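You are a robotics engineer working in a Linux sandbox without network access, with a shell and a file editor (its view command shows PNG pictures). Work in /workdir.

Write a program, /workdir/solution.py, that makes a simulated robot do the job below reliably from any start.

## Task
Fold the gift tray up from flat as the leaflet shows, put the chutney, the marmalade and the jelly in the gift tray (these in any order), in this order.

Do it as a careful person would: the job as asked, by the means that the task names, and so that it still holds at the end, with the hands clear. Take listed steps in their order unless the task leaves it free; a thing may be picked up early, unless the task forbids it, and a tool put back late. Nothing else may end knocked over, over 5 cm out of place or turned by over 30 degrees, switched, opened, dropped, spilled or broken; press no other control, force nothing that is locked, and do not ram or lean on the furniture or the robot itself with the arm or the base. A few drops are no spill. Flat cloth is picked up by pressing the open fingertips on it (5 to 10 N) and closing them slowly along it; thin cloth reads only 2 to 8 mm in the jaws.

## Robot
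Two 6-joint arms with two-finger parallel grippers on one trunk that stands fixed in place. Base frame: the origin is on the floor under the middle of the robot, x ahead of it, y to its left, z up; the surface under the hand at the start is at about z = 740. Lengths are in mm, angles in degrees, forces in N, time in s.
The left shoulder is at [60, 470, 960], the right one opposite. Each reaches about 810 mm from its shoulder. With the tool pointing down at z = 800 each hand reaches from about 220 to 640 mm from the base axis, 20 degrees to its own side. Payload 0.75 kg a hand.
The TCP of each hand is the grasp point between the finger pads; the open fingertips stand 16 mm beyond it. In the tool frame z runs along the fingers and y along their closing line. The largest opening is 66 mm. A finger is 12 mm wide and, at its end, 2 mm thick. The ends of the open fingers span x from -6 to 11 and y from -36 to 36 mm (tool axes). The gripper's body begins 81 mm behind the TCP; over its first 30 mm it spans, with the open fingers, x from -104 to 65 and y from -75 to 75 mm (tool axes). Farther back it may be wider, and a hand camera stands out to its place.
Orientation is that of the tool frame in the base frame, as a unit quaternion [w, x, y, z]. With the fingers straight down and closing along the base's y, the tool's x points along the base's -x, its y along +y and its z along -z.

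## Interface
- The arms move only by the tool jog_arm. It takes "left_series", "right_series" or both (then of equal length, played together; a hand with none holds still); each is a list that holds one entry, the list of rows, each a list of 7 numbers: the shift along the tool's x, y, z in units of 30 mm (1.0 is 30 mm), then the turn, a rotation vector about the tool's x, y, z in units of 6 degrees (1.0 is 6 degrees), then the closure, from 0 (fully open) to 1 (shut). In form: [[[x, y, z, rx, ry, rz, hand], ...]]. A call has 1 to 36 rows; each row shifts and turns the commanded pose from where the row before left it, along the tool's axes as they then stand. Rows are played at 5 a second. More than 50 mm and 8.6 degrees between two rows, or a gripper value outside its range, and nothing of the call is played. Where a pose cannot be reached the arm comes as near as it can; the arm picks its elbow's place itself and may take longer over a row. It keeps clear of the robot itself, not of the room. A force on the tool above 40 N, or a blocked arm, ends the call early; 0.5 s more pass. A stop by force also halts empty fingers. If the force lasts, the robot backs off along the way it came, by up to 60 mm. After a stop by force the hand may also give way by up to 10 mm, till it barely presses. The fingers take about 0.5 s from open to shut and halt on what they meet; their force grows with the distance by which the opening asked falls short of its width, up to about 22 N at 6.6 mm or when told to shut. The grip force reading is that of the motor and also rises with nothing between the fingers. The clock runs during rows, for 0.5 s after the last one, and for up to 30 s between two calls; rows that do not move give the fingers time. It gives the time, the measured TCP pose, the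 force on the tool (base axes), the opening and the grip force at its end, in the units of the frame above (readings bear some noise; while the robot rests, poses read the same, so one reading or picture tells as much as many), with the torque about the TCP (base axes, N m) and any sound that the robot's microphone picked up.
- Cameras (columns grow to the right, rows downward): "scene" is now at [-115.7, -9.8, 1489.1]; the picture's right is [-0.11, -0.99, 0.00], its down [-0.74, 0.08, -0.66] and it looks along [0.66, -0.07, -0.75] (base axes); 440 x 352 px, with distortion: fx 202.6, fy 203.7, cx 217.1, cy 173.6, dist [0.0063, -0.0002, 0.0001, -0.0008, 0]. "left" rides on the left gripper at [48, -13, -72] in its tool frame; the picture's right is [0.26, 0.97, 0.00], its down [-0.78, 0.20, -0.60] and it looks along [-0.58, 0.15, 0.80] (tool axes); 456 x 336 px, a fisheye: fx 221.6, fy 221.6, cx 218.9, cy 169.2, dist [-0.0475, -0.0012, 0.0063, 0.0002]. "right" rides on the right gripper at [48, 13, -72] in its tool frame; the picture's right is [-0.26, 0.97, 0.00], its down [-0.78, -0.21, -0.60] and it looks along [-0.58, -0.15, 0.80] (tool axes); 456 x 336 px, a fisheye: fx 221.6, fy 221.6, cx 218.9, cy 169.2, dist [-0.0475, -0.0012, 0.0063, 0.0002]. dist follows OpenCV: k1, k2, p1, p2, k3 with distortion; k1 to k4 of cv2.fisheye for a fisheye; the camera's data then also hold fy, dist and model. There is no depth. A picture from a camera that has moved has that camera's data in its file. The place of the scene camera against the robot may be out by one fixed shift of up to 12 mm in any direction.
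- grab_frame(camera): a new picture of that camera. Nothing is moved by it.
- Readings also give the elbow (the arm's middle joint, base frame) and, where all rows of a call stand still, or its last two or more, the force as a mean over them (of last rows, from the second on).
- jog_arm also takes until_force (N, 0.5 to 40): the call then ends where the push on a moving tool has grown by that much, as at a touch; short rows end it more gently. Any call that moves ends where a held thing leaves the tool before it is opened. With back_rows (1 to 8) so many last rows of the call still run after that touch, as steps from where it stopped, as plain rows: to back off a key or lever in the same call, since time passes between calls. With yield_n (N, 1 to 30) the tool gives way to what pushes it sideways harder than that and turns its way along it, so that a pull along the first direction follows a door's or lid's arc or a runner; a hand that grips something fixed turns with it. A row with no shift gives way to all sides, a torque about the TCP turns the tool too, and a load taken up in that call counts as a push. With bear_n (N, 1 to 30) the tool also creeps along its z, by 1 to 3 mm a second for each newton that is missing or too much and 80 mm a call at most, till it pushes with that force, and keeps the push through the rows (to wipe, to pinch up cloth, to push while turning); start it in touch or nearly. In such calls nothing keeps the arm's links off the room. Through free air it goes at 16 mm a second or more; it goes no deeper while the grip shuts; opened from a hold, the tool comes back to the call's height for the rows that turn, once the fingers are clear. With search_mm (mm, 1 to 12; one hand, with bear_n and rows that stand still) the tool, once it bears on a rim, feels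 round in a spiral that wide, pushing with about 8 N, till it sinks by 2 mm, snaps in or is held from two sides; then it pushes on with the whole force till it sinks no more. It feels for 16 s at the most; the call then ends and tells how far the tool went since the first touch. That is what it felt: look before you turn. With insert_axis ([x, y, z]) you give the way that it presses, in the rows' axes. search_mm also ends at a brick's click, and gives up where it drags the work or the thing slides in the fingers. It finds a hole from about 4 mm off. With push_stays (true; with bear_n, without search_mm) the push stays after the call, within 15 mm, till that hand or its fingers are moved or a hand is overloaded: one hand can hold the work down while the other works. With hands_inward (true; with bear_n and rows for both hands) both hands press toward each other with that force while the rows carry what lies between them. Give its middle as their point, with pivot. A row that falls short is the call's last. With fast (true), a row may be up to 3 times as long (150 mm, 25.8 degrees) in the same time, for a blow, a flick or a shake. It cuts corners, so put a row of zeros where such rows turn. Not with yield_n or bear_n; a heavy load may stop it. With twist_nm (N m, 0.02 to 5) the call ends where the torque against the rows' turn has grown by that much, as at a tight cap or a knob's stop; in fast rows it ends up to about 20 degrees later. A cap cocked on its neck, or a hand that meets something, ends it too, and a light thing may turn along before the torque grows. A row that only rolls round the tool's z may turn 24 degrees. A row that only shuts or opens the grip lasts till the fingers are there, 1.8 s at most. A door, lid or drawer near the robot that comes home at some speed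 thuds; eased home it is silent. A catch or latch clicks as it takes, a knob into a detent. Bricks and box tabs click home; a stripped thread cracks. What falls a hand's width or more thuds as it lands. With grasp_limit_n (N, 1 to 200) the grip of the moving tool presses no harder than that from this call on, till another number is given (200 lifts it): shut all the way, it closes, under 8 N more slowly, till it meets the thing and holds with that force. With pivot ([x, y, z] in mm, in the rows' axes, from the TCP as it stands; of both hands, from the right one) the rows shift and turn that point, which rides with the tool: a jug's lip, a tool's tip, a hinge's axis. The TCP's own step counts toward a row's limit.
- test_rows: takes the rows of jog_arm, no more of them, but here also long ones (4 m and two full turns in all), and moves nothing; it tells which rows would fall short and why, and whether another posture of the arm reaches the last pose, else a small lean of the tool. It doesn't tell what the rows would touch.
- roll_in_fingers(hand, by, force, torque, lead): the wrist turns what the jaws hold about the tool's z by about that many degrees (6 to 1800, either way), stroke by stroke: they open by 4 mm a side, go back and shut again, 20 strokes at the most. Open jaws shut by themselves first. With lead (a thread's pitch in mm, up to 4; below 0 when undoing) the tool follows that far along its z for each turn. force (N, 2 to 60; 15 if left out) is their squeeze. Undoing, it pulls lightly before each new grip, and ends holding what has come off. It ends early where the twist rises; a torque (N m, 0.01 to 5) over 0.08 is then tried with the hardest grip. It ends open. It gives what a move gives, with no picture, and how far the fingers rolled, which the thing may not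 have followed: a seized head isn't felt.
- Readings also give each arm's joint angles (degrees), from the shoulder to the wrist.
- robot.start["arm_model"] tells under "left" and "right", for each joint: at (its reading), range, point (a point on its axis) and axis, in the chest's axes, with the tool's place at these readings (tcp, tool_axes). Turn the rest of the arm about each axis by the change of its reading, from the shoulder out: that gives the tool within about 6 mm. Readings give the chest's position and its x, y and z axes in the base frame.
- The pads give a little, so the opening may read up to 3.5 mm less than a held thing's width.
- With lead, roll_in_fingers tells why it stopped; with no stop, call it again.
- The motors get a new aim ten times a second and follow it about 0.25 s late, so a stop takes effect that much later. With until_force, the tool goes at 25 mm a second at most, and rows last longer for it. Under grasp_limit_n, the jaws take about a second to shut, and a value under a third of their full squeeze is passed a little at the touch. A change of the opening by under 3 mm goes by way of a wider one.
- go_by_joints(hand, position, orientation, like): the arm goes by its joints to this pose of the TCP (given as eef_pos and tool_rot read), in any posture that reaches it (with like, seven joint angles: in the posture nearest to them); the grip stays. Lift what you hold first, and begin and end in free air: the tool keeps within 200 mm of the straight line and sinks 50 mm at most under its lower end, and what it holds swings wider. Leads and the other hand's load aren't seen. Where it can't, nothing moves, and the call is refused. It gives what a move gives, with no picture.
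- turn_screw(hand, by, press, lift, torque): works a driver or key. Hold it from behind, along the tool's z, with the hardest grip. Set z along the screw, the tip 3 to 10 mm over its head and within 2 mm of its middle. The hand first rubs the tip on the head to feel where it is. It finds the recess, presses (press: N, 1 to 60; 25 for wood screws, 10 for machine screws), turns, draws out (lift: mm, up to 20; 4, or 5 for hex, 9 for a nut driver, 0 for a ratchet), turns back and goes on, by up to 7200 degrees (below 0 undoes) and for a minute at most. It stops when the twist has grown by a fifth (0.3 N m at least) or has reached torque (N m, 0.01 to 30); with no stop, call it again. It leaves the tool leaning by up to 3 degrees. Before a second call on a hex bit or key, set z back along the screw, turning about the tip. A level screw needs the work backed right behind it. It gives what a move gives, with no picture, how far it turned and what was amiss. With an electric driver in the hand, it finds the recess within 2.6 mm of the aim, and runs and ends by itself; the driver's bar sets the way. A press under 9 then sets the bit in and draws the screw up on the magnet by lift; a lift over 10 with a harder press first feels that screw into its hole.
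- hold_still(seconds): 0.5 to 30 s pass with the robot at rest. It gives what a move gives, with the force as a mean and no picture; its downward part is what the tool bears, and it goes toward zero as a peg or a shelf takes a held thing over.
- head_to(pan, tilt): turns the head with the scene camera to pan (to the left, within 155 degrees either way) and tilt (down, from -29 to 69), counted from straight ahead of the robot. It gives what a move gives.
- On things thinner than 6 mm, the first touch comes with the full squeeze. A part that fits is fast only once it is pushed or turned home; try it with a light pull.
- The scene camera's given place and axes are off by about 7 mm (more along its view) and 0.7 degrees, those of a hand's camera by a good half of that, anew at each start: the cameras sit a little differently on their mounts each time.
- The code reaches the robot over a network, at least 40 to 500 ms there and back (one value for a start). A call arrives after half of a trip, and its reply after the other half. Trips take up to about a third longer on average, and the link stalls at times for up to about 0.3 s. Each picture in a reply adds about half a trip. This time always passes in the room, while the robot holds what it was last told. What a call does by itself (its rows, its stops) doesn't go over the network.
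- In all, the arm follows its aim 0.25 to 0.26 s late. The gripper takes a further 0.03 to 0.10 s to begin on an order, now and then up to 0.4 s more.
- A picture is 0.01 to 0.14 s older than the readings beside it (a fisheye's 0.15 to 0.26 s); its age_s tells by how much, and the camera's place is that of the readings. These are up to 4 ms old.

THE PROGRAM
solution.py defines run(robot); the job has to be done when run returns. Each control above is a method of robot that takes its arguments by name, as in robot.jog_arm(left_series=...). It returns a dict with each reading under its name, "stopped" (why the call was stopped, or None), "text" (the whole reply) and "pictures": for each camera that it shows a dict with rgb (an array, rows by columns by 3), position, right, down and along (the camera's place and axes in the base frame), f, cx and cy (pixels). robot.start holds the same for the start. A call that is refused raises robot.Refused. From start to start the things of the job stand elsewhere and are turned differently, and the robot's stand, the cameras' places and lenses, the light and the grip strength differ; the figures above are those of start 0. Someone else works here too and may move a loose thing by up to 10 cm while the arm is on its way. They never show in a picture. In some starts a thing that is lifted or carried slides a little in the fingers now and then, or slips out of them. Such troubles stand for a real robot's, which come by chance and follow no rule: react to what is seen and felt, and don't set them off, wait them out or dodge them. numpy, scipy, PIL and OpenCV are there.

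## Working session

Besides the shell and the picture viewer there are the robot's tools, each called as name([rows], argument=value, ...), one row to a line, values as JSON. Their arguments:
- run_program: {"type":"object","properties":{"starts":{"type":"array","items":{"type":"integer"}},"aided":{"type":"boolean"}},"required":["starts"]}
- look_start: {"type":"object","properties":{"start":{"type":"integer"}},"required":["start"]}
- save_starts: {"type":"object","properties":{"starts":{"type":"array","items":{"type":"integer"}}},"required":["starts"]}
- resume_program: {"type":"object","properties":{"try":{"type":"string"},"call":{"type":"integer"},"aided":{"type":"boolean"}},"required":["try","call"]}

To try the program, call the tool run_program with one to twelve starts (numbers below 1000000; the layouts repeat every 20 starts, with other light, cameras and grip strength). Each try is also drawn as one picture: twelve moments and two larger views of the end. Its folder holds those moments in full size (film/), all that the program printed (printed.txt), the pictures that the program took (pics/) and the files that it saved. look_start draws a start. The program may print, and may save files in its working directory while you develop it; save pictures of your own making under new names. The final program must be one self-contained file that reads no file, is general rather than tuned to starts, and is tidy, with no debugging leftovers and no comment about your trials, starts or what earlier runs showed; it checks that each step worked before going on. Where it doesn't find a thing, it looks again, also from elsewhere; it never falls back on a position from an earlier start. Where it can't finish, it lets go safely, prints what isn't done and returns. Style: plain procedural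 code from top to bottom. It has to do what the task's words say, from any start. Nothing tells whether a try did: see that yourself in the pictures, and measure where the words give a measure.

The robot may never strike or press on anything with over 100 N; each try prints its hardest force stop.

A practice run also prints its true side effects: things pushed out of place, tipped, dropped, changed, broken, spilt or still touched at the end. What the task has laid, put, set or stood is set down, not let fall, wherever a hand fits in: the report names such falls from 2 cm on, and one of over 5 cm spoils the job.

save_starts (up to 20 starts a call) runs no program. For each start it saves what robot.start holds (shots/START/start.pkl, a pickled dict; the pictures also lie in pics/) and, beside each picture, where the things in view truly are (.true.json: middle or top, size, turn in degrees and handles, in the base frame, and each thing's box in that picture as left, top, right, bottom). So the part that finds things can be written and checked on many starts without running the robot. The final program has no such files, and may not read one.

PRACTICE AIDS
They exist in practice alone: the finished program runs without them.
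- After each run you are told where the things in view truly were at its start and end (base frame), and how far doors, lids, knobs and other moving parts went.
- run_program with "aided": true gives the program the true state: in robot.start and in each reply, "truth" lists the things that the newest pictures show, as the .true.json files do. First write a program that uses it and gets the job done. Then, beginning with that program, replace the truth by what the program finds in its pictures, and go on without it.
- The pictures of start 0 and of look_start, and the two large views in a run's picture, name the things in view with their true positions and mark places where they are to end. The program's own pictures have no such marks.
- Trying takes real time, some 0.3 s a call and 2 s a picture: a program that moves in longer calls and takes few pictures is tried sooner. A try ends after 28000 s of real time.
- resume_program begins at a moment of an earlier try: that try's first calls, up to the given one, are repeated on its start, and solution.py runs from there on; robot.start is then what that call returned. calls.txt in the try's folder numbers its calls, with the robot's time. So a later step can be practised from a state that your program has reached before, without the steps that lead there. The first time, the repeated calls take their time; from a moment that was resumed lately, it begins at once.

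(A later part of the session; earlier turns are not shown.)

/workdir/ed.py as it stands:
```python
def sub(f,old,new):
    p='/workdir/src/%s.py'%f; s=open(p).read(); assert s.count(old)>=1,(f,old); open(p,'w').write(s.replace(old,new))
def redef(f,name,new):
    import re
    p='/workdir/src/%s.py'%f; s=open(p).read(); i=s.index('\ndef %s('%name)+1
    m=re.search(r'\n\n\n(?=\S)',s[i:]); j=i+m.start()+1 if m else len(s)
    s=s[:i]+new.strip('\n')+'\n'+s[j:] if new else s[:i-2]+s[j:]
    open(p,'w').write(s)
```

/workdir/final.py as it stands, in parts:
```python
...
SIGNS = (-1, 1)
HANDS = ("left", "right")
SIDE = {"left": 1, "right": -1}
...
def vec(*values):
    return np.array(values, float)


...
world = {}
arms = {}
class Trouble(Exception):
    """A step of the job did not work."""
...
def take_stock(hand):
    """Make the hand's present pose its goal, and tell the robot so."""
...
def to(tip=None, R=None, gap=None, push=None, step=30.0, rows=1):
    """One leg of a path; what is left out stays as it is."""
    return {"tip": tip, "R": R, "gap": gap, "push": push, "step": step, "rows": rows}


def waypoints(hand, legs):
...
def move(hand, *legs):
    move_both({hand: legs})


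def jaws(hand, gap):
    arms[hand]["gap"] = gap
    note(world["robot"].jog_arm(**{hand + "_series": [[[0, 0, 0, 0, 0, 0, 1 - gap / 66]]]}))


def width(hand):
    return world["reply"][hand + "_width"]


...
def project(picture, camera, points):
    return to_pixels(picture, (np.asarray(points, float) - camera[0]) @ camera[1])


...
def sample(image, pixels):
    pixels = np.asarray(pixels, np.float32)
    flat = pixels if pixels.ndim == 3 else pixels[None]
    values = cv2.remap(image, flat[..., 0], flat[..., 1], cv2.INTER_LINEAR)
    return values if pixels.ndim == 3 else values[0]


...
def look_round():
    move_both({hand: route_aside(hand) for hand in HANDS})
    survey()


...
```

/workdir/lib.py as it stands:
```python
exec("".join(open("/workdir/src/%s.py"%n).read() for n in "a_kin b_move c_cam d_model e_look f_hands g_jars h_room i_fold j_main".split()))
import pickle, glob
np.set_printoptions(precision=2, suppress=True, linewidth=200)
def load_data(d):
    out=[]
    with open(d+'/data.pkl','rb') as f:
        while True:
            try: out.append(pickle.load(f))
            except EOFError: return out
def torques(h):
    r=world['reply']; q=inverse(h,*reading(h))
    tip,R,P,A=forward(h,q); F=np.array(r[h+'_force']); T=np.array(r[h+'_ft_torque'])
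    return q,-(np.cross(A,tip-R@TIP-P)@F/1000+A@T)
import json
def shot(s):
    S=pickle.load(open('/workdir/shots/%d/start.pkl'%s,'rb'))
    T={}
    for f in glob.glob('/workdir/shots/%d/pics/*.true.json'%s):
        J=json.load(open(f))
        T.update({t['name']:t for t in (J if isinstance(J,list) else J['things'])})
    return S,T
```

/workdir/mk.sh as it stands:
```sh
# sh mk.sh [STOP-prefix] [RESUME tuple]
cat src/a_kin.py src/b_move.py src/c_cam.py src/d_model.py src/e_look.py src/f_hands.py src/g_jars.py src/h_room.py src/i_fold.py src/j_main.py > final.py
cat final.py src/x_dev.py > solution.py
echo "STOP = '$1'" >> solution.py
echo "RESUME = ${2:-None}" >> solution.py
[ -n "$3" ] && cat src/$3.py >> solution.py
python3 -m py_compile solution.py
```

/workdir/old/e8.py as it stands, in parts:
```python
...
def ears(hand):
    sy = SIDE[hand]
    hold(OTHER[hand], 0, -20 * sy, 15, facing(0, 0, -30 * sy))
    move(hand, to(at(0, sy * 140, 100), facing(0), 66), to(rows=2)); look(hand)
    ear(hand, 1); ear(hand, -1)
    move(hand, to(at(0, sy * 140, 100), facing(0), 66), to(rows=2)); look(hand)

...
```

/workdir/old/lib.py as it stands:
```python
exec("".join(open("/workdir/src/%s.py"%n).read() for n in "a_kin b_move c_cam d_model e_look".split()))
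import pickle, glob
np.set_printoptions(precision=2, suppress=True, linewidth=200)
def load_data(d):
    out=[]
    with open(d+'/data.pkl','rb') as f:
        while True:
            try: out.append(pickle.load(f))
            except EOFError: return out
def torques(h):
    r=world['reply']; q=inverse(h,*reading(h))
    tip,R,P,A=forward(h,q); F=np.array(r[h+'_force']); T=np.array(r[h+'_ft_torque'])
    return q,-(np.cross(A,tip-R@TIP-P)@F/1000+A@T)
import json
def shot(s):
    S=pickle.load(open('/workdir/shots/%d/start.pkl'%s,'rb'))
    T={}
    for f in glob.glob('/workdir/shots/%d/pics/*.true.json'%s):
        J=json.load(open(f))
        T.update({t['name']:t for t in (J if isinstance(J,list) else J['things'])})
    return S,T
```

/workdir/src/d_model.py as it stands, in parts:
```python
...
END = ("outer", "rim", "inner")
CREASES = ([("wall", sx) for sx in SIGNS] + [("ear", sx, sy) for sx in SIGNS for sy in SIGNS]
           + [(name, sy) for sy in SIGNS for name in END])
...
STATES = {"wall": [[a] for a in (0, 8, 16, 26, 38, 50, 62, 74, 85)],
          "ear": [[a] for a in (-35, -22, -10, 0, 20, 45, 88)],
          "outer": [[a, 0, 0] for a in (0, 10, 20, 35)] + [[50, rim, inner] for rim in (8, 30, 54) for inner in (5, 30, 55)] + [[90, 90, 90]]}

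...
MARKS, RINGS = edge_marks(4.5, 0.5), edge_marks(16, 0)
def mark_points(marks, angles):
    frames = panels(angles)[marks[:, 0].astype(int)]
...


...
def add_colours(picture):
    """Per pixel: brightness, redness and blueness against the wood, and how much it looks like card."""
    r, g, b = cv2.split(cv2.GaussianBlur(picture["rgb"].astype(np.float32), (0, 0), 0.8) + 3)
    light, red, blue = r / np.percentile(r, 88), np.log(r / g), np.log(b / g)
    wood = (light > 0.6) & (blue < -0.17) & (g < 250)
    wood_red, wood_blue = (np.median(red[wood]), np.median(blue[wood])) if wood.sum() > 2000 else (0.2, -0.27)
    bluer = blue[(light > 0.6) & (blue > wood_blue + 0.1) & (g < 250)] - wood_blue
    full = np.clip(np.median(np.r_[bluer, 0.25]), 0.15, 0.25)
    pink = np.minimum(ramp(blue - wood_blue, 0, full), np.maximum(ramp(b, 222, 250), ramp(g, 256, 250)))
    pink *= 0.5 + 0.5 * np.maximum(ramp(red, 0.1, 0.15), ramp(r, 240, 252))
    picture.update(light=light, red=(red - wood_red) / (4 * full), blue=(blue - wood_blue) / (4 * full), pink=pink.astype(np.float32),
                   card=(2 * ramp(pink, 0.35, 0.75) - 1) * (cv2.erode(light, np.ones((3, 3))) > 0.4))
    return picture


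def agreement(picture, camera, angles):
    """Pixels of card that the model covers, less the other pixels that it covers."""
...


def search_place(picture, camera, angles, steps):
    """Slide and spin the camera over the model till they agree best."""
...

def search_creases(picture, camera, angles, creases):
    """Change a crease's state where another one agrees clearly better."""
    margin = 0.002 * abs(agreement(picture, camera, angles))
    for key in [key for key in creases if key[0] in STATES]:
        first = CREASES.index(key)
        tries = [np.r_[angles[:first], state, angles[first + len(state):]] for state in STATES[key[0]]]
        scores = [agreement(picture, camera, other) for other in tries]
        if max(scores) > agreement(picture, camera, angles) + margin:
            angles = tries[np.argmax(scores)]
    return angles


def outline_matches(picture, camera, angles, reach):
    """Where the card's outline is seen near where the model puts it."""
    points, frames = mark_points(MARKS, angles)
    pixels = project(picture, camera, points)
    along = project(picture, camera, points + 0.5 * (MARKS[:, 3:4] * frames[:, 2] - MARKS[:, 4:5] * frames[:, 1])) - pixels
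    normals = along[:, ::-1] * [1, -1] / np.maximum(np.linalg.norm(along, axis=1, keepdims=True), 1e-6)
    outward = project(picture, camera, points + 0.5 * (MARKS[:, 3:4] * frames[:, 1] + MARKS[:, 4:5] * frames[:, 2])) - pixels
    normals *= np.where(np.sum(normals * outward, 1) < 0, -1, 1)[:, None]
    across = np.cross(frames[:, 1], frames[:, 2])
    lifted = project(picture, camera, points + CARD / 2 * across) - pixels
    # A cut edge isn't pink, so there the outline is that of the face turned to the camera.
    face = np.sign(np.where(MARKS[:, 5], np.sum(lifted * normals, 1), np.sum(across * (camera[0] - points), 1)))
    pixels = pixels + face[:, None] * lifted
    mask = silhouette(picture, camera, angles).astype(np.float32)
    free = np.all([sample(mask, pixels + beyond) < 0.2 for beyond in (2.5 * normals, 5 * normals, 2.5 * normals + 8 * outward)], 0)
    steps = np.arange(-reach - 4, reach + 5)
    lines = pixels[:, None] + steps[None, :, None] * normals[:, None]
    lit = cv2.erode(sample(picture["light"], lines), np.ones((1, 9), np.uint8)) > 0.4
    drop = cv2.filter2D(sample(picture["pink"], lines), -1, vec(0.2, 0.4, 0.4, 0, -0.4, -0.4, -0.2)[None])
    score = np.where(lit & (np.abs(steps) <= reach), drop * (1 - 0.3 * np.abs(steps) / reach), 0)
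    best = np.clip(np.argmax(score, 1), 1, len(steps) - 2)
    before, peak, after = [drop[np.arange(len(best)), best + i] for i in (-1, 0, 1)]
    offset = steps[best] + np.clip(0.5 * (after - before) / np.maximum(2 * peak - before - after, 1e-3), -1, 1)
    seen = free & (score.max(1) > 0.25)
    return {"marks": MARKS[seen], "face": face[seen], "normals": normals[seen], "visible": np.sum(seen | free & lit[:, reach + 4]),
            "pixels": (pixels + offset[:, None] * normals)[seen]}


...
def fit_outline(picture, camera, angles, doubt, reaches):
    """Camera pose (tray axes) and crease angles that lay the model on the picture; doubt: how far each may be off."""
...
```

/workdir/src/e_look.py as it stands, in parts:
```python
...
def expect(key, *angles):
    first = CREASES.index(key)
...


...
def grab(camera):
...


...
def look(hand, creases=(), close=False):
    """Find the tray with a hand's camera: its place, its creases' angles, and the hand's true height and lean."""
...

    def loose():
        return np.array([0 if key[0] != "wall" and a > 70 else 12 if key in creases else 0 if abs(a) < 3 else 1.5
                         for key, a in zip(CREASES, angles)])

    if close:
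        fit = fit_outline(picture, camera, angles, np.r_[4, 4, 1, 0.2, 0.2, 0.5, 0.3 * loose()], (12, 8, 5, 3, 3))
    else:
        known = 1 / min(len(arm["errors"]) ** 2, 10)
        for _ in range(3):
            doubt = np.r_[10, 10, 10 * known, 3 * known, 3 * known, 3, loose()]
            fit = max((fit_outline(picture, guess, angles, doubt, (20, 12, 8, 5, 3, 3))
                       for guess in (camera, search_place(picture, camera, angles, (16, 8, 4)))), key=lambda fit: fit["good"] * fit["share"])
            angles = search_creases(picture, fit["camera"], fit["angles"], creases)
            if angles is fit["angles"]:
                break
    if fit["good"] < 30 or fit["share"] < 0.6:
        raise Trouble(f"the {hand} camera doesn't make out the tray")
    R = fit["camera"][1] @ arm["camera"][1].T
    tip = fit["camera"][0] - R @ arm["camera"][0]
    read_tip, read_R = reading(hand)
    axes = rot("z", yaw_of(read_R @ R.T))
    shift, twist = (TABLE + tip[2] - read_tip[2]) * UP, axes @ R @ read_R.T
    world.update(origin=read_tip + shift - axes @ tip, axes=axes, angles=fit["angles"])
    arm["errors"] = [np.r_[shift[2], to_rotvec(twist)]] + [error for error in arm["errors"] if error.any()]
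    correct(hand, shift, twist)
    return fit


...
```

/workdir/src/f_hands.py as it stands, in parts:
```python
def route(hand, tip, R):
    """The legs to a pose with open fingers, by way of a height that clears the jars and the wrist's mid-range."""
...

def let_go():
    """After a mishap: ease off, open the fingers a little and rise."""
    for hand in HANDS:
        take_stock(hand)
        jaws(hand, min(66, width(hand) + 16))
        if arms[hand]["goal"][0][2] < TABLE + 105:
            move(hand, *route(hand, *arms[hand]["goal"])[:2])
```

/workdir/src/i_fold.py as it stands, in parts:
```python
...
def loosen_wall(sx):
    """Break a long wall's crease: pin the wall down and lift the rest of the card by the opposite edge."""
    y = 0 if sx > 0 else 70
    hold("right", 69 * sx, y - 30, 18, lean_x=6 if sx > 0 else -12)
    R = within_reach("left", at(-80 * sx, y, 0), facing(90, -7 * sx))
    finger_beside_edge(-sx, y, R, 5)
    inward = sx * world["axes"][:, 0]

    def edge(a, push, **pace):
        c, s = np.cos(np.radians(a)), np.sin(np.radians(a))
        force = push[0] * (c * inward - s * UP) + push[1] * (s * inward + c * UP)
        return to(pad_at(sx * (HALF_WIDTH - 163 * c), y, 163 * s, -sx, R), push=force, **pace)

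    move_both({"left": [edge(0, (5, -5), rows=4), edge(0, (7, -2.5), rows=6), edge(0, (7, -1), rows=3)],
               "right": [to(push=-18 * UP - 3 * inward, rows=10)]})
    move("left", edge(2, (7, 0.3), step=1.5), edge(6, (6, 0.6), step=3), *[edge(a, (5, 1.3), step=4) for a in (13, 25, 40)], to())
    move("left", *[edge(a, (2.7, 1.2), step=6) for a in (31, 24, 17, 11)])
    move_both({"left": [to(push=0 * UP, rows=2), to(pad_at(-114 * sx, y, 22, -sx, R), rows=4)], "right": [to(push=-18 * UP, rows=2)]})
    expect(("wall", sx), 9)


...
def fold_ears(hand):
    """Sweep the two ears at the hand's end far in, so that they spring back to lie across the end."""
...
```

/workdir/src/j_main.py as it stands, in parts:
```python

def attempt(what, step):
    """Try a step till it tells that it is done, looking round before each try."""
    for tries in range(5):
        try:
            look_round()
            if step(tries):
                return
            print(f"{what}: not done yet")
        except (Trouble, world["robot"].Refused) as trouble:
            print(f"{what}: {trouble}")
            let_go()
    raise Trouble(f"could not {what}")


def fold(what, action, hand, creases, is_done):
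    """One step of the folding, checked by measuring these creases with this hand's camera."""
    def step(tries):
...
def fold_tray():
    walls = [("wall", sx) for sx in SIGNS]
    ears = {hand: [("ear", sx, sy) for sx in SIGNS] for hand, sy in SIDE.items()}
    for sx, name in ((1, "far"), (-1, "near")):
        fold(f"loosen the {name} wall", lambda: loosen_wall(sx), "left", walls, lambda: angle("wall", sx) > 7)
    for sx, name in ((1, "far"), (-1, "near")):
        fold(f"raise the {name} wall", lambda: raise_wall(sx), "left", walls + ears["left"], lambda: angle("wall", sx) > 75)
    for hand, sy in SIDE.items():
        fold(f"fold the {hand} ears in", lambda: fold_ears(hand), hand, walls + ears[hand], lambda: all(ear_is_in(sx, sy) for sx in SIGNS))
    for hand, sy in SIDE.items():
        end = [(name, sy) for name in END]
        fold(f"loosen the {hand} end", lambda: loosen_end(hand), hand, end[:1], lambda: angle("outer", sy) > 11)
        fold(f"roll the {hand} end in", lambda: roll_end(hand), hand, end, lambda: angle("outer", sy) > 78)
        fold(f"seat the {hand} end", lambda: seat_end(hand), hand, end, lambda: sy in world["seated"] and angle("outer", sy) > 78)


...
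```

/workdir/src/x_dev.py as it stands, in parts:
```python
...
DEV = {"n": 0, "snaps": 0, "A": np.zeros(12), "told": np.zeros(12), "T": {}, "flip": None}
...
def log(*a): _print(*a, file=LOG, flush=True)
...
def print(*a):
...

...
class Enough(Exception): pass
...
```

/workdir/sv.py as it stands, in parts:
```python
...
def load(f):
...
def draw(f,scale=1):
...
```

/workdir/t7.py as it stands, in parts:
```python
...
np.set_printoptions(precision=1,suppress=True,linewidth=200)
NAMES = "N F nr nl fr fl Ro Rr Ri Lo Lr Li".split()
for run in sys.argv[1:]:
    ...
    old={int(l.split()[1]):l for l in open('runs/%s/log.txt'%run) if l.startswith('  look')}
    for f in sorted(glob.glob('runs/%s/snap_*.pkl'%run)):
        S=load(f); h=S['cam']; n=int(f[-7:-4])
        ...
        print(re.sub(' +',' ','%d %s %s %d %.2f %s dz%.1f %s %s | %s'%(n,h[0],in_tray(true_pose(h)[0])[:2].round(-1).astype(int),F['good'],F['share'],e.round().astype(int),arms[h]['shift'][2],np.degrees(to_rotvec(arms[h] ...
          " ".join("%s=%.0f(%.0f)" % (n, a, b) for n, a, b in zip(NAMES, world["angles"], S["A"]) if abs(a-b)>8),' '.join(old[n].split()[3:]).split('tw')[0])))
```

```bash
cd /workdir; python3 - <<'E'
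from ed import *
redef('d_model','search_creases','''
def search_creases(picture, camera, angles, creases):
    """Change a crease's state where another one, with its own best camera place, agrees clearly better."""
    for key in [key for key in creases if key[0] in STATES]:
        first = CREASES.index(key)
        tries = [np.r_[angles[:first], state, angles[first + len(state):]] for state in STATES[key[0]]]
        best = max(((search_place(picture, camera, other, (8, 4, 2)), other) for other in tries), key=lambda pair: agreement(picture, *pair))
        if agreement(picture, *best) > 1.003 * agreement(picture, camera, angles):
            camera, angles = best
    return camera, angles
''')
s=open('src/e_look.py').read()
i=s.index('\n    def loose():'); j=s.index('    if fit["good"] < 30')
s=s[:i]+'''    known = 1 / min(len(arm["errors"]) ** 2, 10)
    doubt = vec(4, 4, 1, 0.2, 0.2, 0.5) if close else vec(10, 10, 10 * known, 3 * known, 3 * known, 3)
    guesses = [(camera, angles)]
    if not close:
        guesses.append((search_place(picture, camera, angles, (16, 8, 4, 2)), angles))
    if creases:
        guesses.append(search_creases(picture, *guesses[-1], creases))
        guesses.append(search_creases(picture, *guesses[-1], creases if guesses[-1][1] is not angles else ()))

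    def fit_from(camera, angles):
        loose = [0 if key[0] != "wall" and a > 70 else 12 if key in creases else 0 if abs(a) < 3 else 1.5 for key, a in zip(CREASES, angles)]
        return fit_outline(picture, camera, angles, np.r_[doubt, loose], (20, 12, 8, 5, 3, 3)[close:])

    fit = max((fit_from(*guess) for guess in guesses), key=lambda fit: fit["good"] * fit["share"] ** 2)
'''+s[j:]
open('src/e_look.py','w').write(s)
redef('f_hands','let_go','''
def let_go():
    """After a mishap: ease off, open the fingers unless one would be driven into the table, and rise."""
    for hand in HANDS:
        take_stock(hand)
        if abs(arms[hand]["goal"][1][2, 1]) < 0.3 or width(hand) > 30:
            jaws(hand, 66)
    for hand in sorted(HANDS, key=width, reverse=True):
        move(hand, *route(hand, *arms[hand]["goal"])[:2])
''')
redef('j_main','attempt','''
def attempt(what, step):
    """Try a step till it tells that it is done, looking round before each try."""
    for tries in range(6):
        try:
            if tries:
                let_go()
            look_round()
            if step(tries):
                return
            print(f"{what}: not done yet")
        except (Trouble, world["robot"].Refused) as trouble:
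            print(f"{what}: {trouble}")
    let_go()
    raise Trouble(f"could not {what}")
''')
E
cat > t8.py <<'E'
# inspect-views with wrong initial states
import sys,glob,time
from sv import *
from multiprocessing import Pool
np.set_printoptions(precision=1,suppress=True,linewidth=200)
NAMES = "N F nr nl fr fl Ro Rr Ri Lo Lr Li".split()
def one(f):
    cv2.setNumThreads(1)
    S=load(f); h=S['cam']
    if h=='scene' or isinstance(S['args'],str) or not S['args'][0]: return []
    cr=[k for k in S['args'][0] if k[0]!='ear' or k[2]==SIDE[h]]; out=[]
    if any(k[0]=='outer' for k in cr) and S['A'][CREASES.index(('outer',SIDE[h]))]>30: cr=[(n,SIDE[h]) for n in END]
    for mode in (0,1,2):
        S=load(f); A=S['A'].copy()
        for k in cr:
            i=CREASES.index(k)
            if mode==1: A[i]=0
            if mode==2: A[i]=88 if k[0]=='ear' else 85 if k[0]=='wall' else 90
        world['angles']=A; t=time.time()
        try: F=look(h,cr)
        except Trouble: out.append((1,'%s %d FAIL'%(f[5:-4],mode),0)); continue
        if mode==0: o=world['origin']
        e=np.linalg.norm(world['origin']-o); bad=" ".join("%s=%.0f(%.0f)" % (n, a, b) for n, a, b in zip(NAMES, world["angles"], S["A"]) if abs(a-b)>(6 if n in 'NF' else 16))
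        out.append((e>4 or bool(bad) or F['share']<0.85,'%s %s m%d %d %.2f e%.0f %s'%(f[5:-4].replace('_start',':').replace('/snap_',':'),h[0],mode,F['good'],F['share'],e,bad),time.time()-t))
    return out
fs=[f for r in sys.argv[1:] for f in sorted(glob.glob('runs/%s/snap_*.pkl'%r))]
R=sum(Pool().map(one,fs,1),[])
print(len(R),'bad',sum(r[0] for r in R),'t',np.mean([r[2] for r in R]))
for r in [r for r in R if r[0]][:45]: print(r[1])
E
nproc; sh mk.sh; time OMP_NUM_THREADS=1 python3 t8.py '033_*' '035_*'
```

```text
2
183 bad 55 t 1.2534321162218605
033:0:029 l m2 223 0.97 e0 nl=-17(0)
033:0:034 l m1 217 0.97 e0 nl=0(-37)
033:0:034 l m2 216 0.97 e0 nl=88(-37)
033:0:038 l m1 227 0.91 e0 nl=0(89) fl=47(91)
033:0:042 r m1 191 0.93 e0 nr=20(85) fr=47(89)
033:11:014 l m0 177 0.82 e0 
033:11:014 l m1 177 0.82 e0 
033:11:014 l m2 177 0.82 e0 
033:11:028 l m0 181 0.80 e0 
033:11:028 l m1 179 0.80 e0 
033:11:028 l m2 182 0.81 e0 
033:11:033 l m1 208 0.93 e0 nl=-0(-38)
033:11:033 l m2 207 0.93 e0 nl=88(-38)
033:11:037 l m0 179 0.72 e0 
033:11:037 l m1 175 0.70 e0 nl=20(88) fl=48(91)
033:11:037 l m2 179 0.72 e0 
033:11:041 r m1 207 0.99 e0 nr=-1(88) fr=48(90)
033:11:048 l m1 133 0.85 e1 
033:11:048 l m2 133 0.84 e1 
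033:11:053 l m2 141 0.96 e10 Lo=90(51) Lr=90(53) Li=90(48)
033:11:061 l m1 130 0.85 e1 
033:11:061 l m2 128 0.84 e1 
033:3:030 l m0 208 0.85 e0 
033:3:030 l m1 208 0.85 e0 
033:3:030 l m2 208 0.85 e0 
033:3:034 l m1 218 0.87 e0 nl=3(88) fl=49(91)
033:3:038 r m1 225 0.96 e0 nr=55(85) fr=48(90)
033:7:034 l m1 233 0.93 e0 nl=46(88) fl=49(91)
033:7:038 r m1 193 0.91 e0 nr=1(88) fr=47(89)
033:7:054 l m2 178 0.83 e33 Lo=48(15) Lr=10(66) Li=5(30)
033:7:063 l m2 157 0.85 e41 Lo=90(19)
033:7:066 l m2 144 0.78 e45 Lo=90(13)
033:9:012 l m0 162 0.74 e0 
033:9:012 l m1 162 0.74 e0 
033:9:012 l m2 161 0.74 e0 
033:9:017 l m0 160 0.75 e0 
033:9:017 l m1 160 0.75 e0 
033:9:017 l m2 161 0.75 e0 
033:9:022 l m0 178 0.80 e0 
033:9:022 l m1 177 0.80 e0 
033:9:022 l m2 167 0.75 e0 N=45(13) nl=-21(0)
033:9:027 l m0 175 0.71 e0 
033:9:027 l m1 175 0.71 e0 
033:9:027 l m2 176 0.71 e0 
033:9:035 l m0 177 0.72 e0 
real	1m56.201s
user	3m46.486s
sys	0m0.480s
```

```bash
cd /workdir; cat > pv.py <<'E'
# pv.py run:start:n ... -> picture with marks | pink | light
from sv import *
rows=[]
for a in sys.argv[1:]:
    r,s,n=a.split(':'); f='runs/%03d_start%s/snap_%03d.pkl'%(int(r),s,int(n))
    im=draw(f,1.2); S=load(f); P=add_colours(dict(S['pic']))
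    g=lambda x: cv2.resize(cv2.cvtColor(np.clip(x*255,0,255).astype('u1'),cv2.COLOR_GRAY2BGR),im.shape[1::-1])[::-1,::-1]
    p=g(P['pink']).copy(); p[g(P['light'])[...,0]<0.4*255]=(90,0,0)
    rows.append(np.hstack([im,p]))
cv2.imwrite('v/a.png',np.vstack(rows))
E
TRUE=1 python3 pv.py 33:9:12 33:9:35 33:11:37
```

```text
(no output)
```

View /workdir/v/a.png

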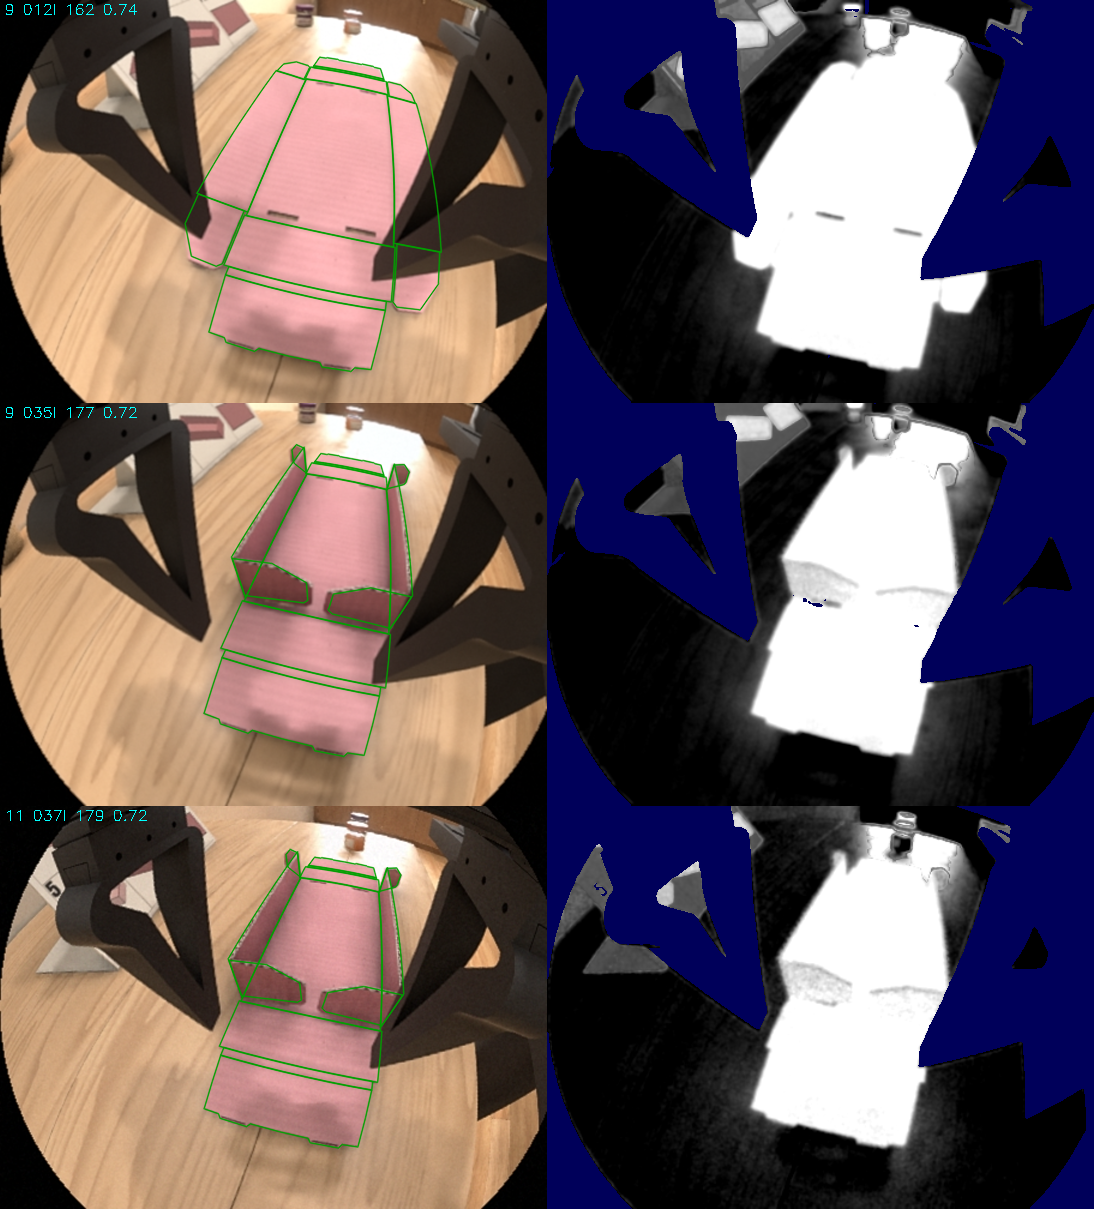

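```bash
cd /workdir; python3 - <<'E'
from ed import *
sub('d_model','''    picture.update(light=light,''','''    glare = (pink > 0.25) & (g > 200) & (red < 0.5 * np.median(np.r_[red[(pink > 0.7) & (light > 0.6)], 0]) - 0.03)
    light[glare & (picture["model"] == "fisheye")] = 0.35
    picture.update(light=light,''')
E
cat > t9.py <<'E'
import sys,glob,time
from sv import *
for f in [f for r in sys.argv[1:] for f in sorted(glob.glob('runs/%s/snap_*.pkl'%r))]:
    S=load(f); h=S['cam']
    if h=='scene' or isinstance(S['args'],str) or not any(k[0]=='ear' for k in S['args'][0]): continue
    world['angles']=S['A'].copy(); F=look(h); P=add_colours(dict(S['pic'])); out=[]
    g=np.log(cv2.GaussianBlur(P['rgb'][...,1].astype('f4'),(0,0),0.8)+20)
    G=np.minimum(cv2.morphologyEx(g,cv2.MORPH_GRADIENT,np.ones((5,5))),0.4)*(cv2.dilate(P['light'],np.ones((3,3)))>0.3)
    lit=cv2.erode(cv2.dilate(P['light'],np.ones((5,5))),np.ones((11,11)))>0.33
    for sx in SIGNS:
        i=CREASES.index(('ear',sx,SIDE[h]))
        if S['A'][CREASES.index(('wall',sx))]<60: continue
        m=MARKS[(MARKS[:,0]==i+1)&(MARKS[:,5]==0)&(MARKS[:,2]>8)]; sc=[]
        for a in (-36,-20,0,20,45,65,80,85,90):
            A=F['angles'].copy(); A[i]=a
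            px=project(P,F['camera'],mark_points(m,A)[0]); w=sample(lit.astype('f4'),px)
            sc.append(100*(sample(G,px)@w)/(w.sum()+3))
        out.append('%3d %s'%(S['A'][i],np.round(sc).astype(int)))
    print(f[14:16],f[-7:-4],h[0],'%.2f'%F['share'],*out)
E
python3 t9.py '033_*' '031_start2'
```

```text
0/ 029 l 0.95 -36 [21 24 14 12 12 13  9  8  8]
0/ 034 l 0.95 -37 [12 13  6  7  8 10  4  4  4] -36 [19 22 14 12 11 14  9  8  8]
0/ 038 l 0.92  88 [ 7  5  6  7  7 11 18 25 27]  90 [ 6  6  9 11 13 14 17 21 27]
0/ 042 r 0.95  84 [ 5  2  4 14  7 10 20 25 21]  89 [ 7 10 10  8 14 13 19 23 26]
11 028 l 0.93 -36 [26 21 13 14 13 15  9  8  8]
11 033 l 0.93 -38 [18 13  9  8  9 10  5  5  5] -36 [21 25 13 14 13 15  9  8  8]
11 037 l 0.94  88 [ 6  4  5  7  7 10 17 25 26]  90 [ 6  7 10 10 11 11 17 21 28]
11 041 r 1.00  87 [12  8 19  8  5  7 15 22 28]  89 [ 5  6  8  5  8  9 12 17 25]
3/ 025 l 0.95 -36 [22 25 13 14 11 14  9  9  9]
3/ 030 l 0.89 -38 [14  9  6 11  7 12  6  5  4] -36 [23 18 15 13 11 16 10  9 10]
3/ 034 l 0.94  88 [ 6  4  3  9  7 10 15 23 26]  90 [ 7 12 10  9 11 11 15 19 27]
3/ 038 r 0.97  84 [10  9 13 11  8 12 24 27 18]  90 [20 12 14 10  9 10 17 20 23]
7/ 025 l 0.95 -36 [28 25 13 14 12 15  9  9  9]
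7/ 030 l 0.96 -37 [17 14  7  9  8 11  4  4  4] -36 [22 26 14 13 11 14  9  8  8]
7/ 034 l 0.97  88 [ 4  2  4  8  8 10 16 23 26]  90 [11  9 10 11 11 11 15 20 27]
7/ 038 r 0.94  87 [ 3  1  6 14  7  9 17 25 27]  88 [ 7 11 12  7 15 13 19 23 28]
9/ 022 l 0.93 -37 [17 23 13 13 13 13  8  8  7]
9/ 027 l 0.91 -39 [23 12  9  4  4 11  6  5  5] -36 [27 20 14 12 11 15  9  7  7]
9/ 035 l 0.92  89 [ 8  7 11  5  8 11 17 22 27]  91 [ 6  4  8  9 12 15 17 22 27]
9/ 039 r 1.00  87 [ 8  6 11 16  5  5 12 17 21]  91 [ 5  6  6  8  8 10 12 16 22]
```

```bash
cd /workdir; python3 - <<'E'
from ed import *
sub('d_model','''          "ear": [[a] for a in (-35, -22, -10, 0, 20, 45, 88)],\n''','')
sub('d_model','picture.update(light=light,','picture.update(light=light, shade=np.log(g + 17),')
sub('d_model','''def outline_matches(''','''def measure_ear(picture, camera, angles, key):
    """An ear stands before other card, so its angle is told by the shading at its edges."""
    number = CREASES.index(key)
    marks = MARKS[(MARKS[:, 0] == number + 1) & (MARKS[:, 5] == 0) & (MARKS[:, 2] > 8)]
    edges = np.minimum(cv2.morphologyEx(picture["shade"], cv2.MORPH_GRADIENT, np.ones((5, 5))), 0.4)
    lit = np.float32(cv2.erode(cv2.dilate(picture["light"], np.ones((5, 5))), np.ones((11, 11))) > 0.33)

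    def contrast(a):
        pixels = project(picture, camera, mark_points(marks, np.r_[angles[:number], a, angles[number + 1:]])[0])
        return sample(edges * lit, pixels).sum() / (sample(lit, pixels).sum() + 3) * (1.2 if a > 70 else 1)

    return max((-36, -20, 0, 20, 45, 80, 85, 90), key=contrast)


def outline_matches(''')
s=open('src/e_look.py').read()
i=s.index('    guesses = [(camera, angles)]'); j=s.index('    if fit["good"] < 30')
s=s[:i]+'''
    def fit_from(camera, start):
        loose = [0 if key[0] != "wall" and a > 70 else 12 if key in creases else 0 if abs(a) < 3 else 1.5 for key, a in zip(CREASES, start)]
        fit = fit_outline(picture, camera, start, np.r_[doubt, loose], (20, 12, 8, 5, 3, 3)[close:])
        return {**fit, "merit": fit["good"] * fit["share"] ** 2 * (1 if start is angles else 0.85)}

    guesses = [(camera, angles)]
    if not close:
        guesses.append((search_place(picture, camera, angles, (16, 8, 4, 2)), angles))
    if creases:
        guesses.append(search_creases(picture, *guesses[-1], 2 * creases))
    fit = max((fit_from(*guess) for guess in guesses), key=lambda fit: fit["merit"])
'''+s[j:]
open('src/e_look.py','w').write(s)
sub('e_look','''    arm["errors"] = [np''','''    for key in creases:
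        if key[0] == "ear":
            expect(key, measure_ear(picture, fit["camera"], fit["angles"], key))
    arm["errors"] = [np''')
sub('j_main','walls + ears["left"]','walls')
sub('j_main','''    ears = {hand: [("ear", sx, sy) for sx in SIGNS] for hand, sy in SIDE.items()}\n''','')
sub('j_main','''        fold(f"fold the {hand} ears in", lambda: fold_ears(hand), hand, walls + ears[hand],''','''        ears = [("ear", sx, sy) for sx in SIGNS]
        fold(f"fold the {hand} ears in", lambda: fold_ears(hand), hand, walls + ears,''')
E
cat > src/y1.py <<'E'
_move=move
def move(hand,*legs):
    f=sys._getframe(1)
    if f.f_code.co_name=="loosen_wall" and len(legs)==6:
        pts=waypoints(hand,legs); grab("left")
        for k in range(0,16,2):
            _move(hand,*[to(*p) for p in pts[k:k+2]]); log(world["reply"]["left_force"], DEV["A"][:2]); grab("left")
        raise Enough()
    _move(hand,*legs)
E
sh mk.sh "raise" '' y1
```

```text
(no output)
```

run_program(starts=[7,11], aided=true)

```text
start 7: the program ran to its end; ended at 120 s after 79 calls; force stops 0; side effects: gift tray front is still touched; gift tray back is still touched; picture: runs/036_start7/film.png
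truly, at the start (base frame, mm): gift tray middle [373.0, -82.0, 741.0], turned -87.0 degrees; chutney middle [445.0, 258.0, 771.0], turned -23.0 degrees; gift tray inside top [377.0, -82.0, 743.0], turned -87.0 degrees; marmalade middle [546.0, -201.0, 771.0], turned 76.0 degrees; jelly middle [421.0, -435.0, 771.0], turned 110.0 degrees; gift tray right inner wall middle [384.0, -276.0, 741.0], turned to -0.0 degrees (shut 90.0, open 0.0); gift tray right wall top middle [383.0, -251.0, 741.0], turned to -0.0 degrees (shut 90.0, open 0.0); gift tray right back ear middle [461.0, -220.0, 741.0], turned to -0.0 degrees (shut 90.0, open 0.0); gift tray right outer wall middle [381.0, -225.0, 741.0], turned to 0.0 degrees (shut 90.0, open 0.0); gift tray left wall top middle [362.0, 87.0, 741.0], turned to -0.0 degrees (shut 90.0, open 0.0); gift tray left inner wall middle [361.0, 113.0, 741.0], turned to -0.0 degrees (shut 90.0, open 0.0); gift tray left outer wall middle [364.0, 61.0, 741.0], turned to 0.0 degrees (shut 90.0, open 0.0); gift tray left front ear middle [284.0, 56.0, 741.0], turned to -0.0 degrees (shut 90.0, open 0.0); gift tray right front ear middle [301.0, -229.0, 741.0], turned to 0.0 degrees (shut 90.0, open 0.0); gift tray left back ear middle [444.0, 66.0, 741.0], turned to 0.0 degrees (shut 90.0, open 0.0); gift tray front wall middle [291.0, -87.0, 741.0], turned to -0.0 degrees (shut 90.0, open 0.0)
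truly, at the end (base frame, mm): gift tray middle [395.0, -7.0, 757.0], turned -89.0 degrees; chutney middle [491.0, 306.0, 771.0], turned -12.0 degrees; gift tray inside top [400.0, -7.0, 757.0], turned -89.0 degrees; marmalade middle [566.0, -283.0, 771.0], turned 69.0 degrees; jelly middle [421.0, -435.0, 771.0], turned 110.0 degrees; gift tray front wall middle [317.0, -8.0, 780.0], turned to 3.8 degrees (shut 90.0, open 0.0); gift tray back wall middle [475.0, -5.0, 742.0], turned to 14.9 degrees (shut 90.0, open 0.0); gift tray right back ear middle [476.0, -148.0, 742.0], turned to 0.2 degrees (shut 90.0, open 0.0); gift tray right outer wall middle [398.0, -150.0, 757.0], turned to 1.0 degrees (shut 90.0, open 0.0); gift tray left front ear middle [316.0, 135.0, 780.0], turned to 0.5 degrees (shut 90.0, open 0.0); gift tray right wall top middle [398.0, -176.0, 758.0], turned to -0.0 degrees (shut 90.0, open 0.0); gift tray left outer wall middle [393.0, 137.0, 757.0], turned to 0.6 degrees (shut 90.0, open 0.0); gift tray right front ear middle [321.0, -151.0, 779.0], turned to 0.0 degrees (shut 90.0, open 0.0); gift tray right inner wall middle [399.0, -201.0, 758.0], turned to -0.0 degrees (shut 90.0, open 0.0); gift tray left wall top middle [393.0, 163.0, 758.0], turned to -0.1 degrees (shut 90.0, open 0.0); gift tray left back ear middle [471.0, 138.0, 742.0], turned to 0.2 degrees (shut 90.0, open 0.0)
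truly, parts that move: gift tray right inner wall turns from 90 (shut) to 0 (open) degrees: -0 at the start, -0 to -0 on the way, -0 at the end; gift tray right wall top turns from 90 (shut) to 0 (open) degrees: -0 at the start, -0 to -0 on the way, -0 at the end; gift tray right back ear turns from 90 (shut) to 0 (open) degrees: -0 at the start, -0 to 0.2 on the way, 0.2 at the end; gift tray right outer wall turns from 90 (shut) to 0 (open) degrees: 0 at the start, 0 to 1 on the way, 1 at the end; gift tray left wall top turns from 90 (shut) to 0 (open) degrees: -0 at the start, -0.2 to -0 on the way, -0.1 at the end; gift tray left inner wall turns from 90 (shut) to 0 (open) degrees: -0 at the start, -0 to 0.2 on the way, 0 at the end; gift tray left outer wall turns from 90 (shut) to 0 (open) degrees: 0 at the start, 0 to 0.6 on the way, 0.6 at the end; gift tray left front ear turns from 90 (shut) to 0 (open) degrees: -0 at the start, -0 to 0.5 on the way, 0.5 at the end

start 11: the program ran to its end; ended at 102 s after 66 calls; force stops 0; side effects: gift tray front is still touched; gift tray back is still touched; gift tray does not stay where it was left; picture: runs/036_start11/film.png
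truly, at the start (base frame, mm): gift tray middle [455.0, 53.0, 741.0], turned -81.0 degrees; chutney middle [309.0, 114.0, 771.0], turned 47.0 degrees; gift tray inside top [459.0, 53.0, 743.0], turned -81.0 degrees; marmalade middle [392.0, -318.0, 771.0], turned 77.0 degrees; jelly middle [393.0, -455.0, 771.0], turned -56.0 degrees; gift tray front wall middle [375.0, 40.0, 741.0], turned to -0.0 degrees (shut 90.0, open 0.0); gift tray left front ear middle [354.0, 181.0, 741.0], turned to -0.0 degrees (shut 90.0, open 0.0); gift tray left outer wall middle [433.0, 194.0, 741.0], turned to 0.0 degrees (shut 90.0, open 0.0); gift tray left wall top middle [429.0, 220.0, 741.0], turned to -0.0 degrees (shut 90.0, open 0.0); gift tray left inner wall middle [425.0, 245.0, 741.0], turned to -0.0 degrees (shut 90.0, open 0.0); gift tray back wall middle [536.0, 65.0, 741.0], turned to -0.0 degrees (shut 90.0, open 0.0); gift tray left back ear middle [513.0, 206.0, 741.0], turned to 0.0 degrees (shut 90.0, open 0.0); gift tray right front ear middle [398.0, -101.0, 741.0], turned to 0.0 degrees (shut 90.0, open 0.0); gift tray right outer wall middle [478.0, -89.0, 741.0], turned to 0.0 degrees (shut 90.0, open 0.0); gift tray right wall top middle [482.0, -115.0, 741.0], turned to -0.0 degrees (shut 90.0, open 0.0); gift tray right inner wall middle [486.0, -140.0, 741.0], turned to -0.0 degrees (shut 90.0, open 0.0)
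truly, at the end (base frame, mm): gift tray middle [402.0, 6.0, 757.0], turned -89.0 degrees; chutney middle [294.0, 328.0, 771.0], turned 69.0 degrees; gift tray inside top [406.0, 6.0, 758.0], turned -89.0 degrees; marmalade middle [392.0, -318.0, 771.0], turned 77.0 degrees; jelly middle [393.0, -455.0, 771.0], turned -56.0 degrees; gift tray front wall middle [324.0, 4.0, 781.0], turned to 4.0 degrees (shut 90.0, open 0.0); gift tray back wall middle [481.0, 7.0, 742.0], turned to 15.2 degrees (shut 90.0, open 0.0); gift tray right back ear middle [482.0, -136.0, 742.0], turned to 0.3 degrees (shut 90.0, open 0.0); gift tray right outer wall middle [404.0, -138.0, 758.0], turned to 1.1 degrees (shut 90.0, open 0.0); gift tray left front ear middle [322.0, 147.0, 780.0], turned to 0.0 degrees (shut 90.0, open 0.0); gift tray right wall top middle [405.0, -164.0, 758.0], turned to 0.5 degrees (shut 90.0, open 0.0); gift tray right front ear middle [327.0, -139.0, 780.0], turned to -0.0 degrees (shut 90.0, open 0.0); gift tray left outer wall middle [399.0, 149.0, 758.0], turned to 0.7 degrees (shut 90.0, open 0.0); gift tray right inner wall middle [405.0, -189.0, 759.0], turned to -0.0 degrees (shut 90.0, open 0.0); gift tray left wall top middle [399.0, 175.0, 758.0], turned to -0.0 degrees (shut 90.0, open 0.0); gift tray left back ear middle [478.0, 150.0, 742.0], turned to 0.1 degrees (shut 90.0, open 0.0)
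truly, parts that move: gift tray front wall turns from 90 (shut) to 0 (open) degrees: -0 at the start, -0 to 4 on the way, 4 at the end; gift tray left front ear turns from 90 (shut) to 0 (open) degrees: -0 at the start, -0 to -0 on the way, 0 at the end; gift tray left outer wall turns from 90 (shut) to 0 (open) degrees: 0 at the start, 0 to 0.7 on the way, 0.7 at the end; gift tray left wall top turns from 90 (shut) to 0 (open) degrees: -0 at the start, -0 to -0 on the way, -0 at the end; gift tray left inner wall turns from 90 (shut) to 0 (open) degrees: -0 at the start, -0 to -0 on the way, -0 at the end; gift tray back wall turns from 90 (shut) to 0 (open) degrees: -0 at the start, -0 to 15.2 on the way, 15.2 at the end; gift tray left back ear turns from 90 (shut) to 0 (open) degrees: 0 at the start, 0 to 0.1 on the way, 0.1 at the end; gift tray right front ear turns from 90 (shut) to 0 (open) degrees: 0 at the start, 0 to 0 on the way, -0 at the end
```

```bash
cd /workdir; for s in 7 11; do tail -21 runs/036_start$s/log.txt | cut -c1-120; ls runs/036_start$s/snap* | tail -1; done
```

```text
#60 touch:2 l[-75 -1 7] e[1 -1 5] w66 | 
#61 touch:9 l[-75 -1 4] e[1 -1 0] w66 | 
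  touch l 2.7
#62 loosen_wall:13 l[-71 0 4] e[0 0 0] w66 r[67 -37 3] e[-1 0 0] w0 | @[393 -6 1] 
#64 loosen_wall:15 l[-71 0 5] e[0 -1 -2] w66 | 
[-14.6, 0.8, -4.6] [0.2 0.4]
#66 loosen_wall:15 l[-71 0 7] e[0 0 -3] w66 | 
[-11.9, -1.3, -6.0] [0.2 1.1]
#68 loosen_wall:15 l[-71 0 13] e[0 -1 -3] w66 | F=3 
[-9.3, -4.0, -6.1] [0.2 3.1]
#70 loosen_wall:15 l[-71 -1 18] e[0 -1 -3] w66 | F=5 
[-6.3, -5.1, -4.6] [0.2 5. ]
#72 loosen_wall:15 l[-70 0 26] e[-1 0 -3] w66 | F=8 
[-9.7, 0.5, -5.3] [1.2 7.6]
#74 loosen_wall:15 l[-69 0 33] e[-1 -1 -3] w66 | N=2 F=10 
[-9.2, 0.2, -4.0] [2.  9.9]
#76 loosen_wall:15 l[-67 -1 42] e[-2 -1 -2] w66 | F=13 
[-9.2, 1.2, -4.9] [ 3.  12.7]
#78 loosen_wall:15 l[-66 -1 49] e[-2 -1 -3] w66 | N=4 F=15 
[-9.8, 0.2, -4.4] [ 3.8 14.8]
END t=119 N=4 F=15 nr=0 nl=0 fr=0 fl=0 Ro=1 Rr=-0 Ri=-0 Lo=1 Lr=-0 Li=0
runs/036_start7/snap_023.pkl
#47 touch:2 l[-75 0 5] e[1 -1 3] w66 | 
#48 touch:9 l[-76 0 4] e[1 0 0] w66 | 
  touch l 0.8
#49 loosen_wall:13 l[-71 0 4] e[0 -1 0] w66 r[58 -42 3] e[-1 -1 0] w0 | 
#51 loosen_wall:15 l[-71 -1 4] e[0 -1 -3] w66 | 
[-8.0, -8.1, -5.1] [0.2 0.1]
#53 loosen_wall:15 l[-71 0 6] e[0 -1 -4] w66 | 
[-8.1, -7.4, -5.6] [0.2 0.9]
#55 loosen_wall:15 l[-71 0 13] e[0 -1 -2] w66 | F=3 
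[-10.6, -1.4, -5.3] [0.2 3.3]
#57 loosen_wall:15 l[-71 0 19] e[0 -1 -2] w66 | F=5 
[-9.7, 0.1, -5.4] [0.5 5.4]
#59 loosen_wall:15 l[-70 -1 28] e[-1 -1 -1] w66 | F=8 
[-10.0, -0.3, -5.4] [1.4 8. ]
#61 loosen_wall:15 l[-69 0 35] e[-1 0 -2] w66 | N=2 F=10 
[-9.3, -0.3, -4.3] [ 2.3 10.4]
#63 loosen_wall:15 l[-68 0 42] e[-2 0 -2] w66 | F=12 
[-10.1, -0.4, -5.2] [ 3.  12.5]
#65 loosen_wall:15 l[-65 0 50] e[-2 -1 -1] w66 | N=4 F=15 
[-9.3, 0.6, -5.1] [ 4.  15.2]
END t=101 N=4 F=15 nr=-0 nl=0 fr=0 fl=0 Ro=1 Rr=0 Ri=-0 Lo=1 Lr=-0 Li=-0
runs/036_start11/snap_020.pkl
```

```bash
cd /workdir; python3 - <<'E'
import pickle,cv2,numpy as np
ims=[]
for s,ns in ((7,(15,17,19,23)),(11,(12,14,16,20))):
  row=[]
  for n in ns:
    S=pickle.load(open('runs/036_start%d/snap_%03d.pkl'%(s,n),'rb')); im=S['pic']['rgb'][::-1,::-1,::-1]
    row.append(cv2.resize(im[140:240,120:220],(350,350),interpolation=cv2.INTER_CUBIC))
  ims.append(np.hstack(row))
cv2.imwrite('v/a.png',np.vstack(ims))
E
```

```text
(no output)
```

View /workdir/v/a.png

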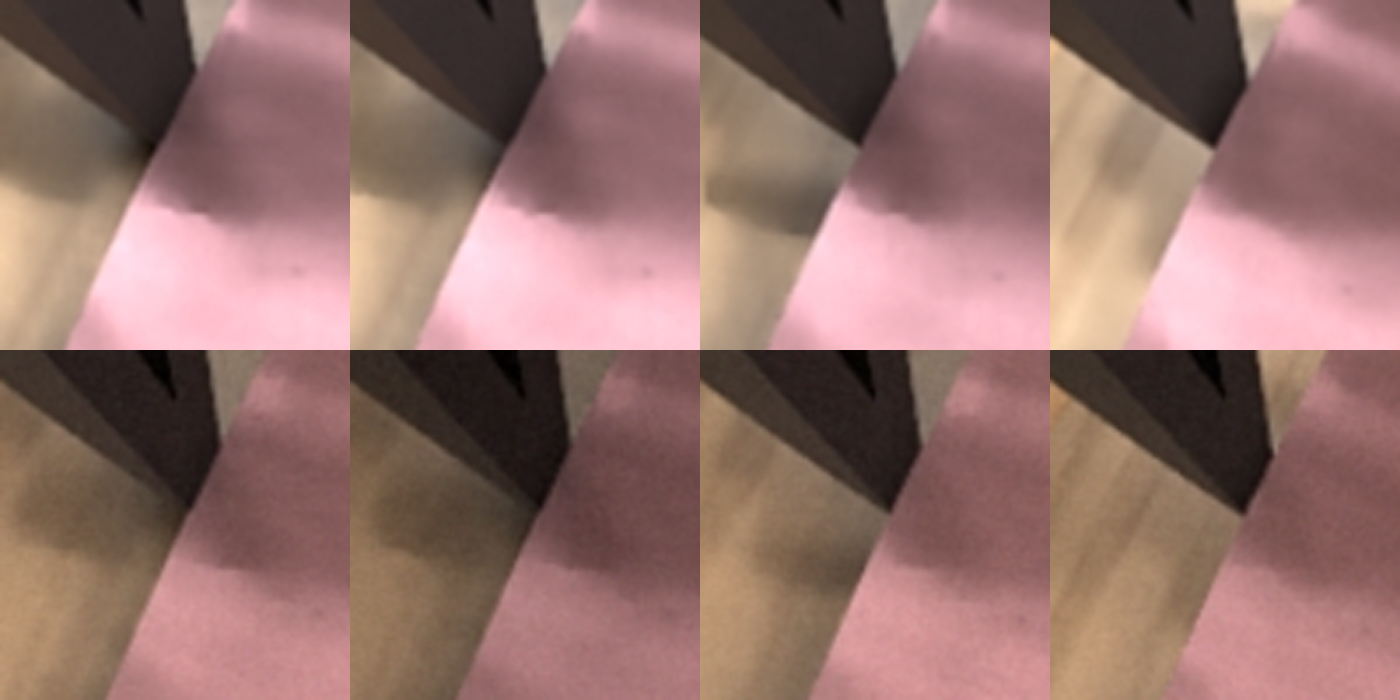

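```bash
cd /workdir; python3 - <<'E'
from ed import *
sub('i_fold','edge(6, (6, 0.6), step=3), *[edge(a, (5, 1.3), step=4) for a in (13, 25, 40)]','edge(6, (7, 0.6), step=3), *[edge(a, (6.5 + sx, 1.3), step=4) for a in (13, 25, 42)]')
sub('i_fold','for a in (31, 24, 17, 11)','for a in (33, 25, 18, 12)')
E
sh mk.sh ""
```

```text
(no output)
```

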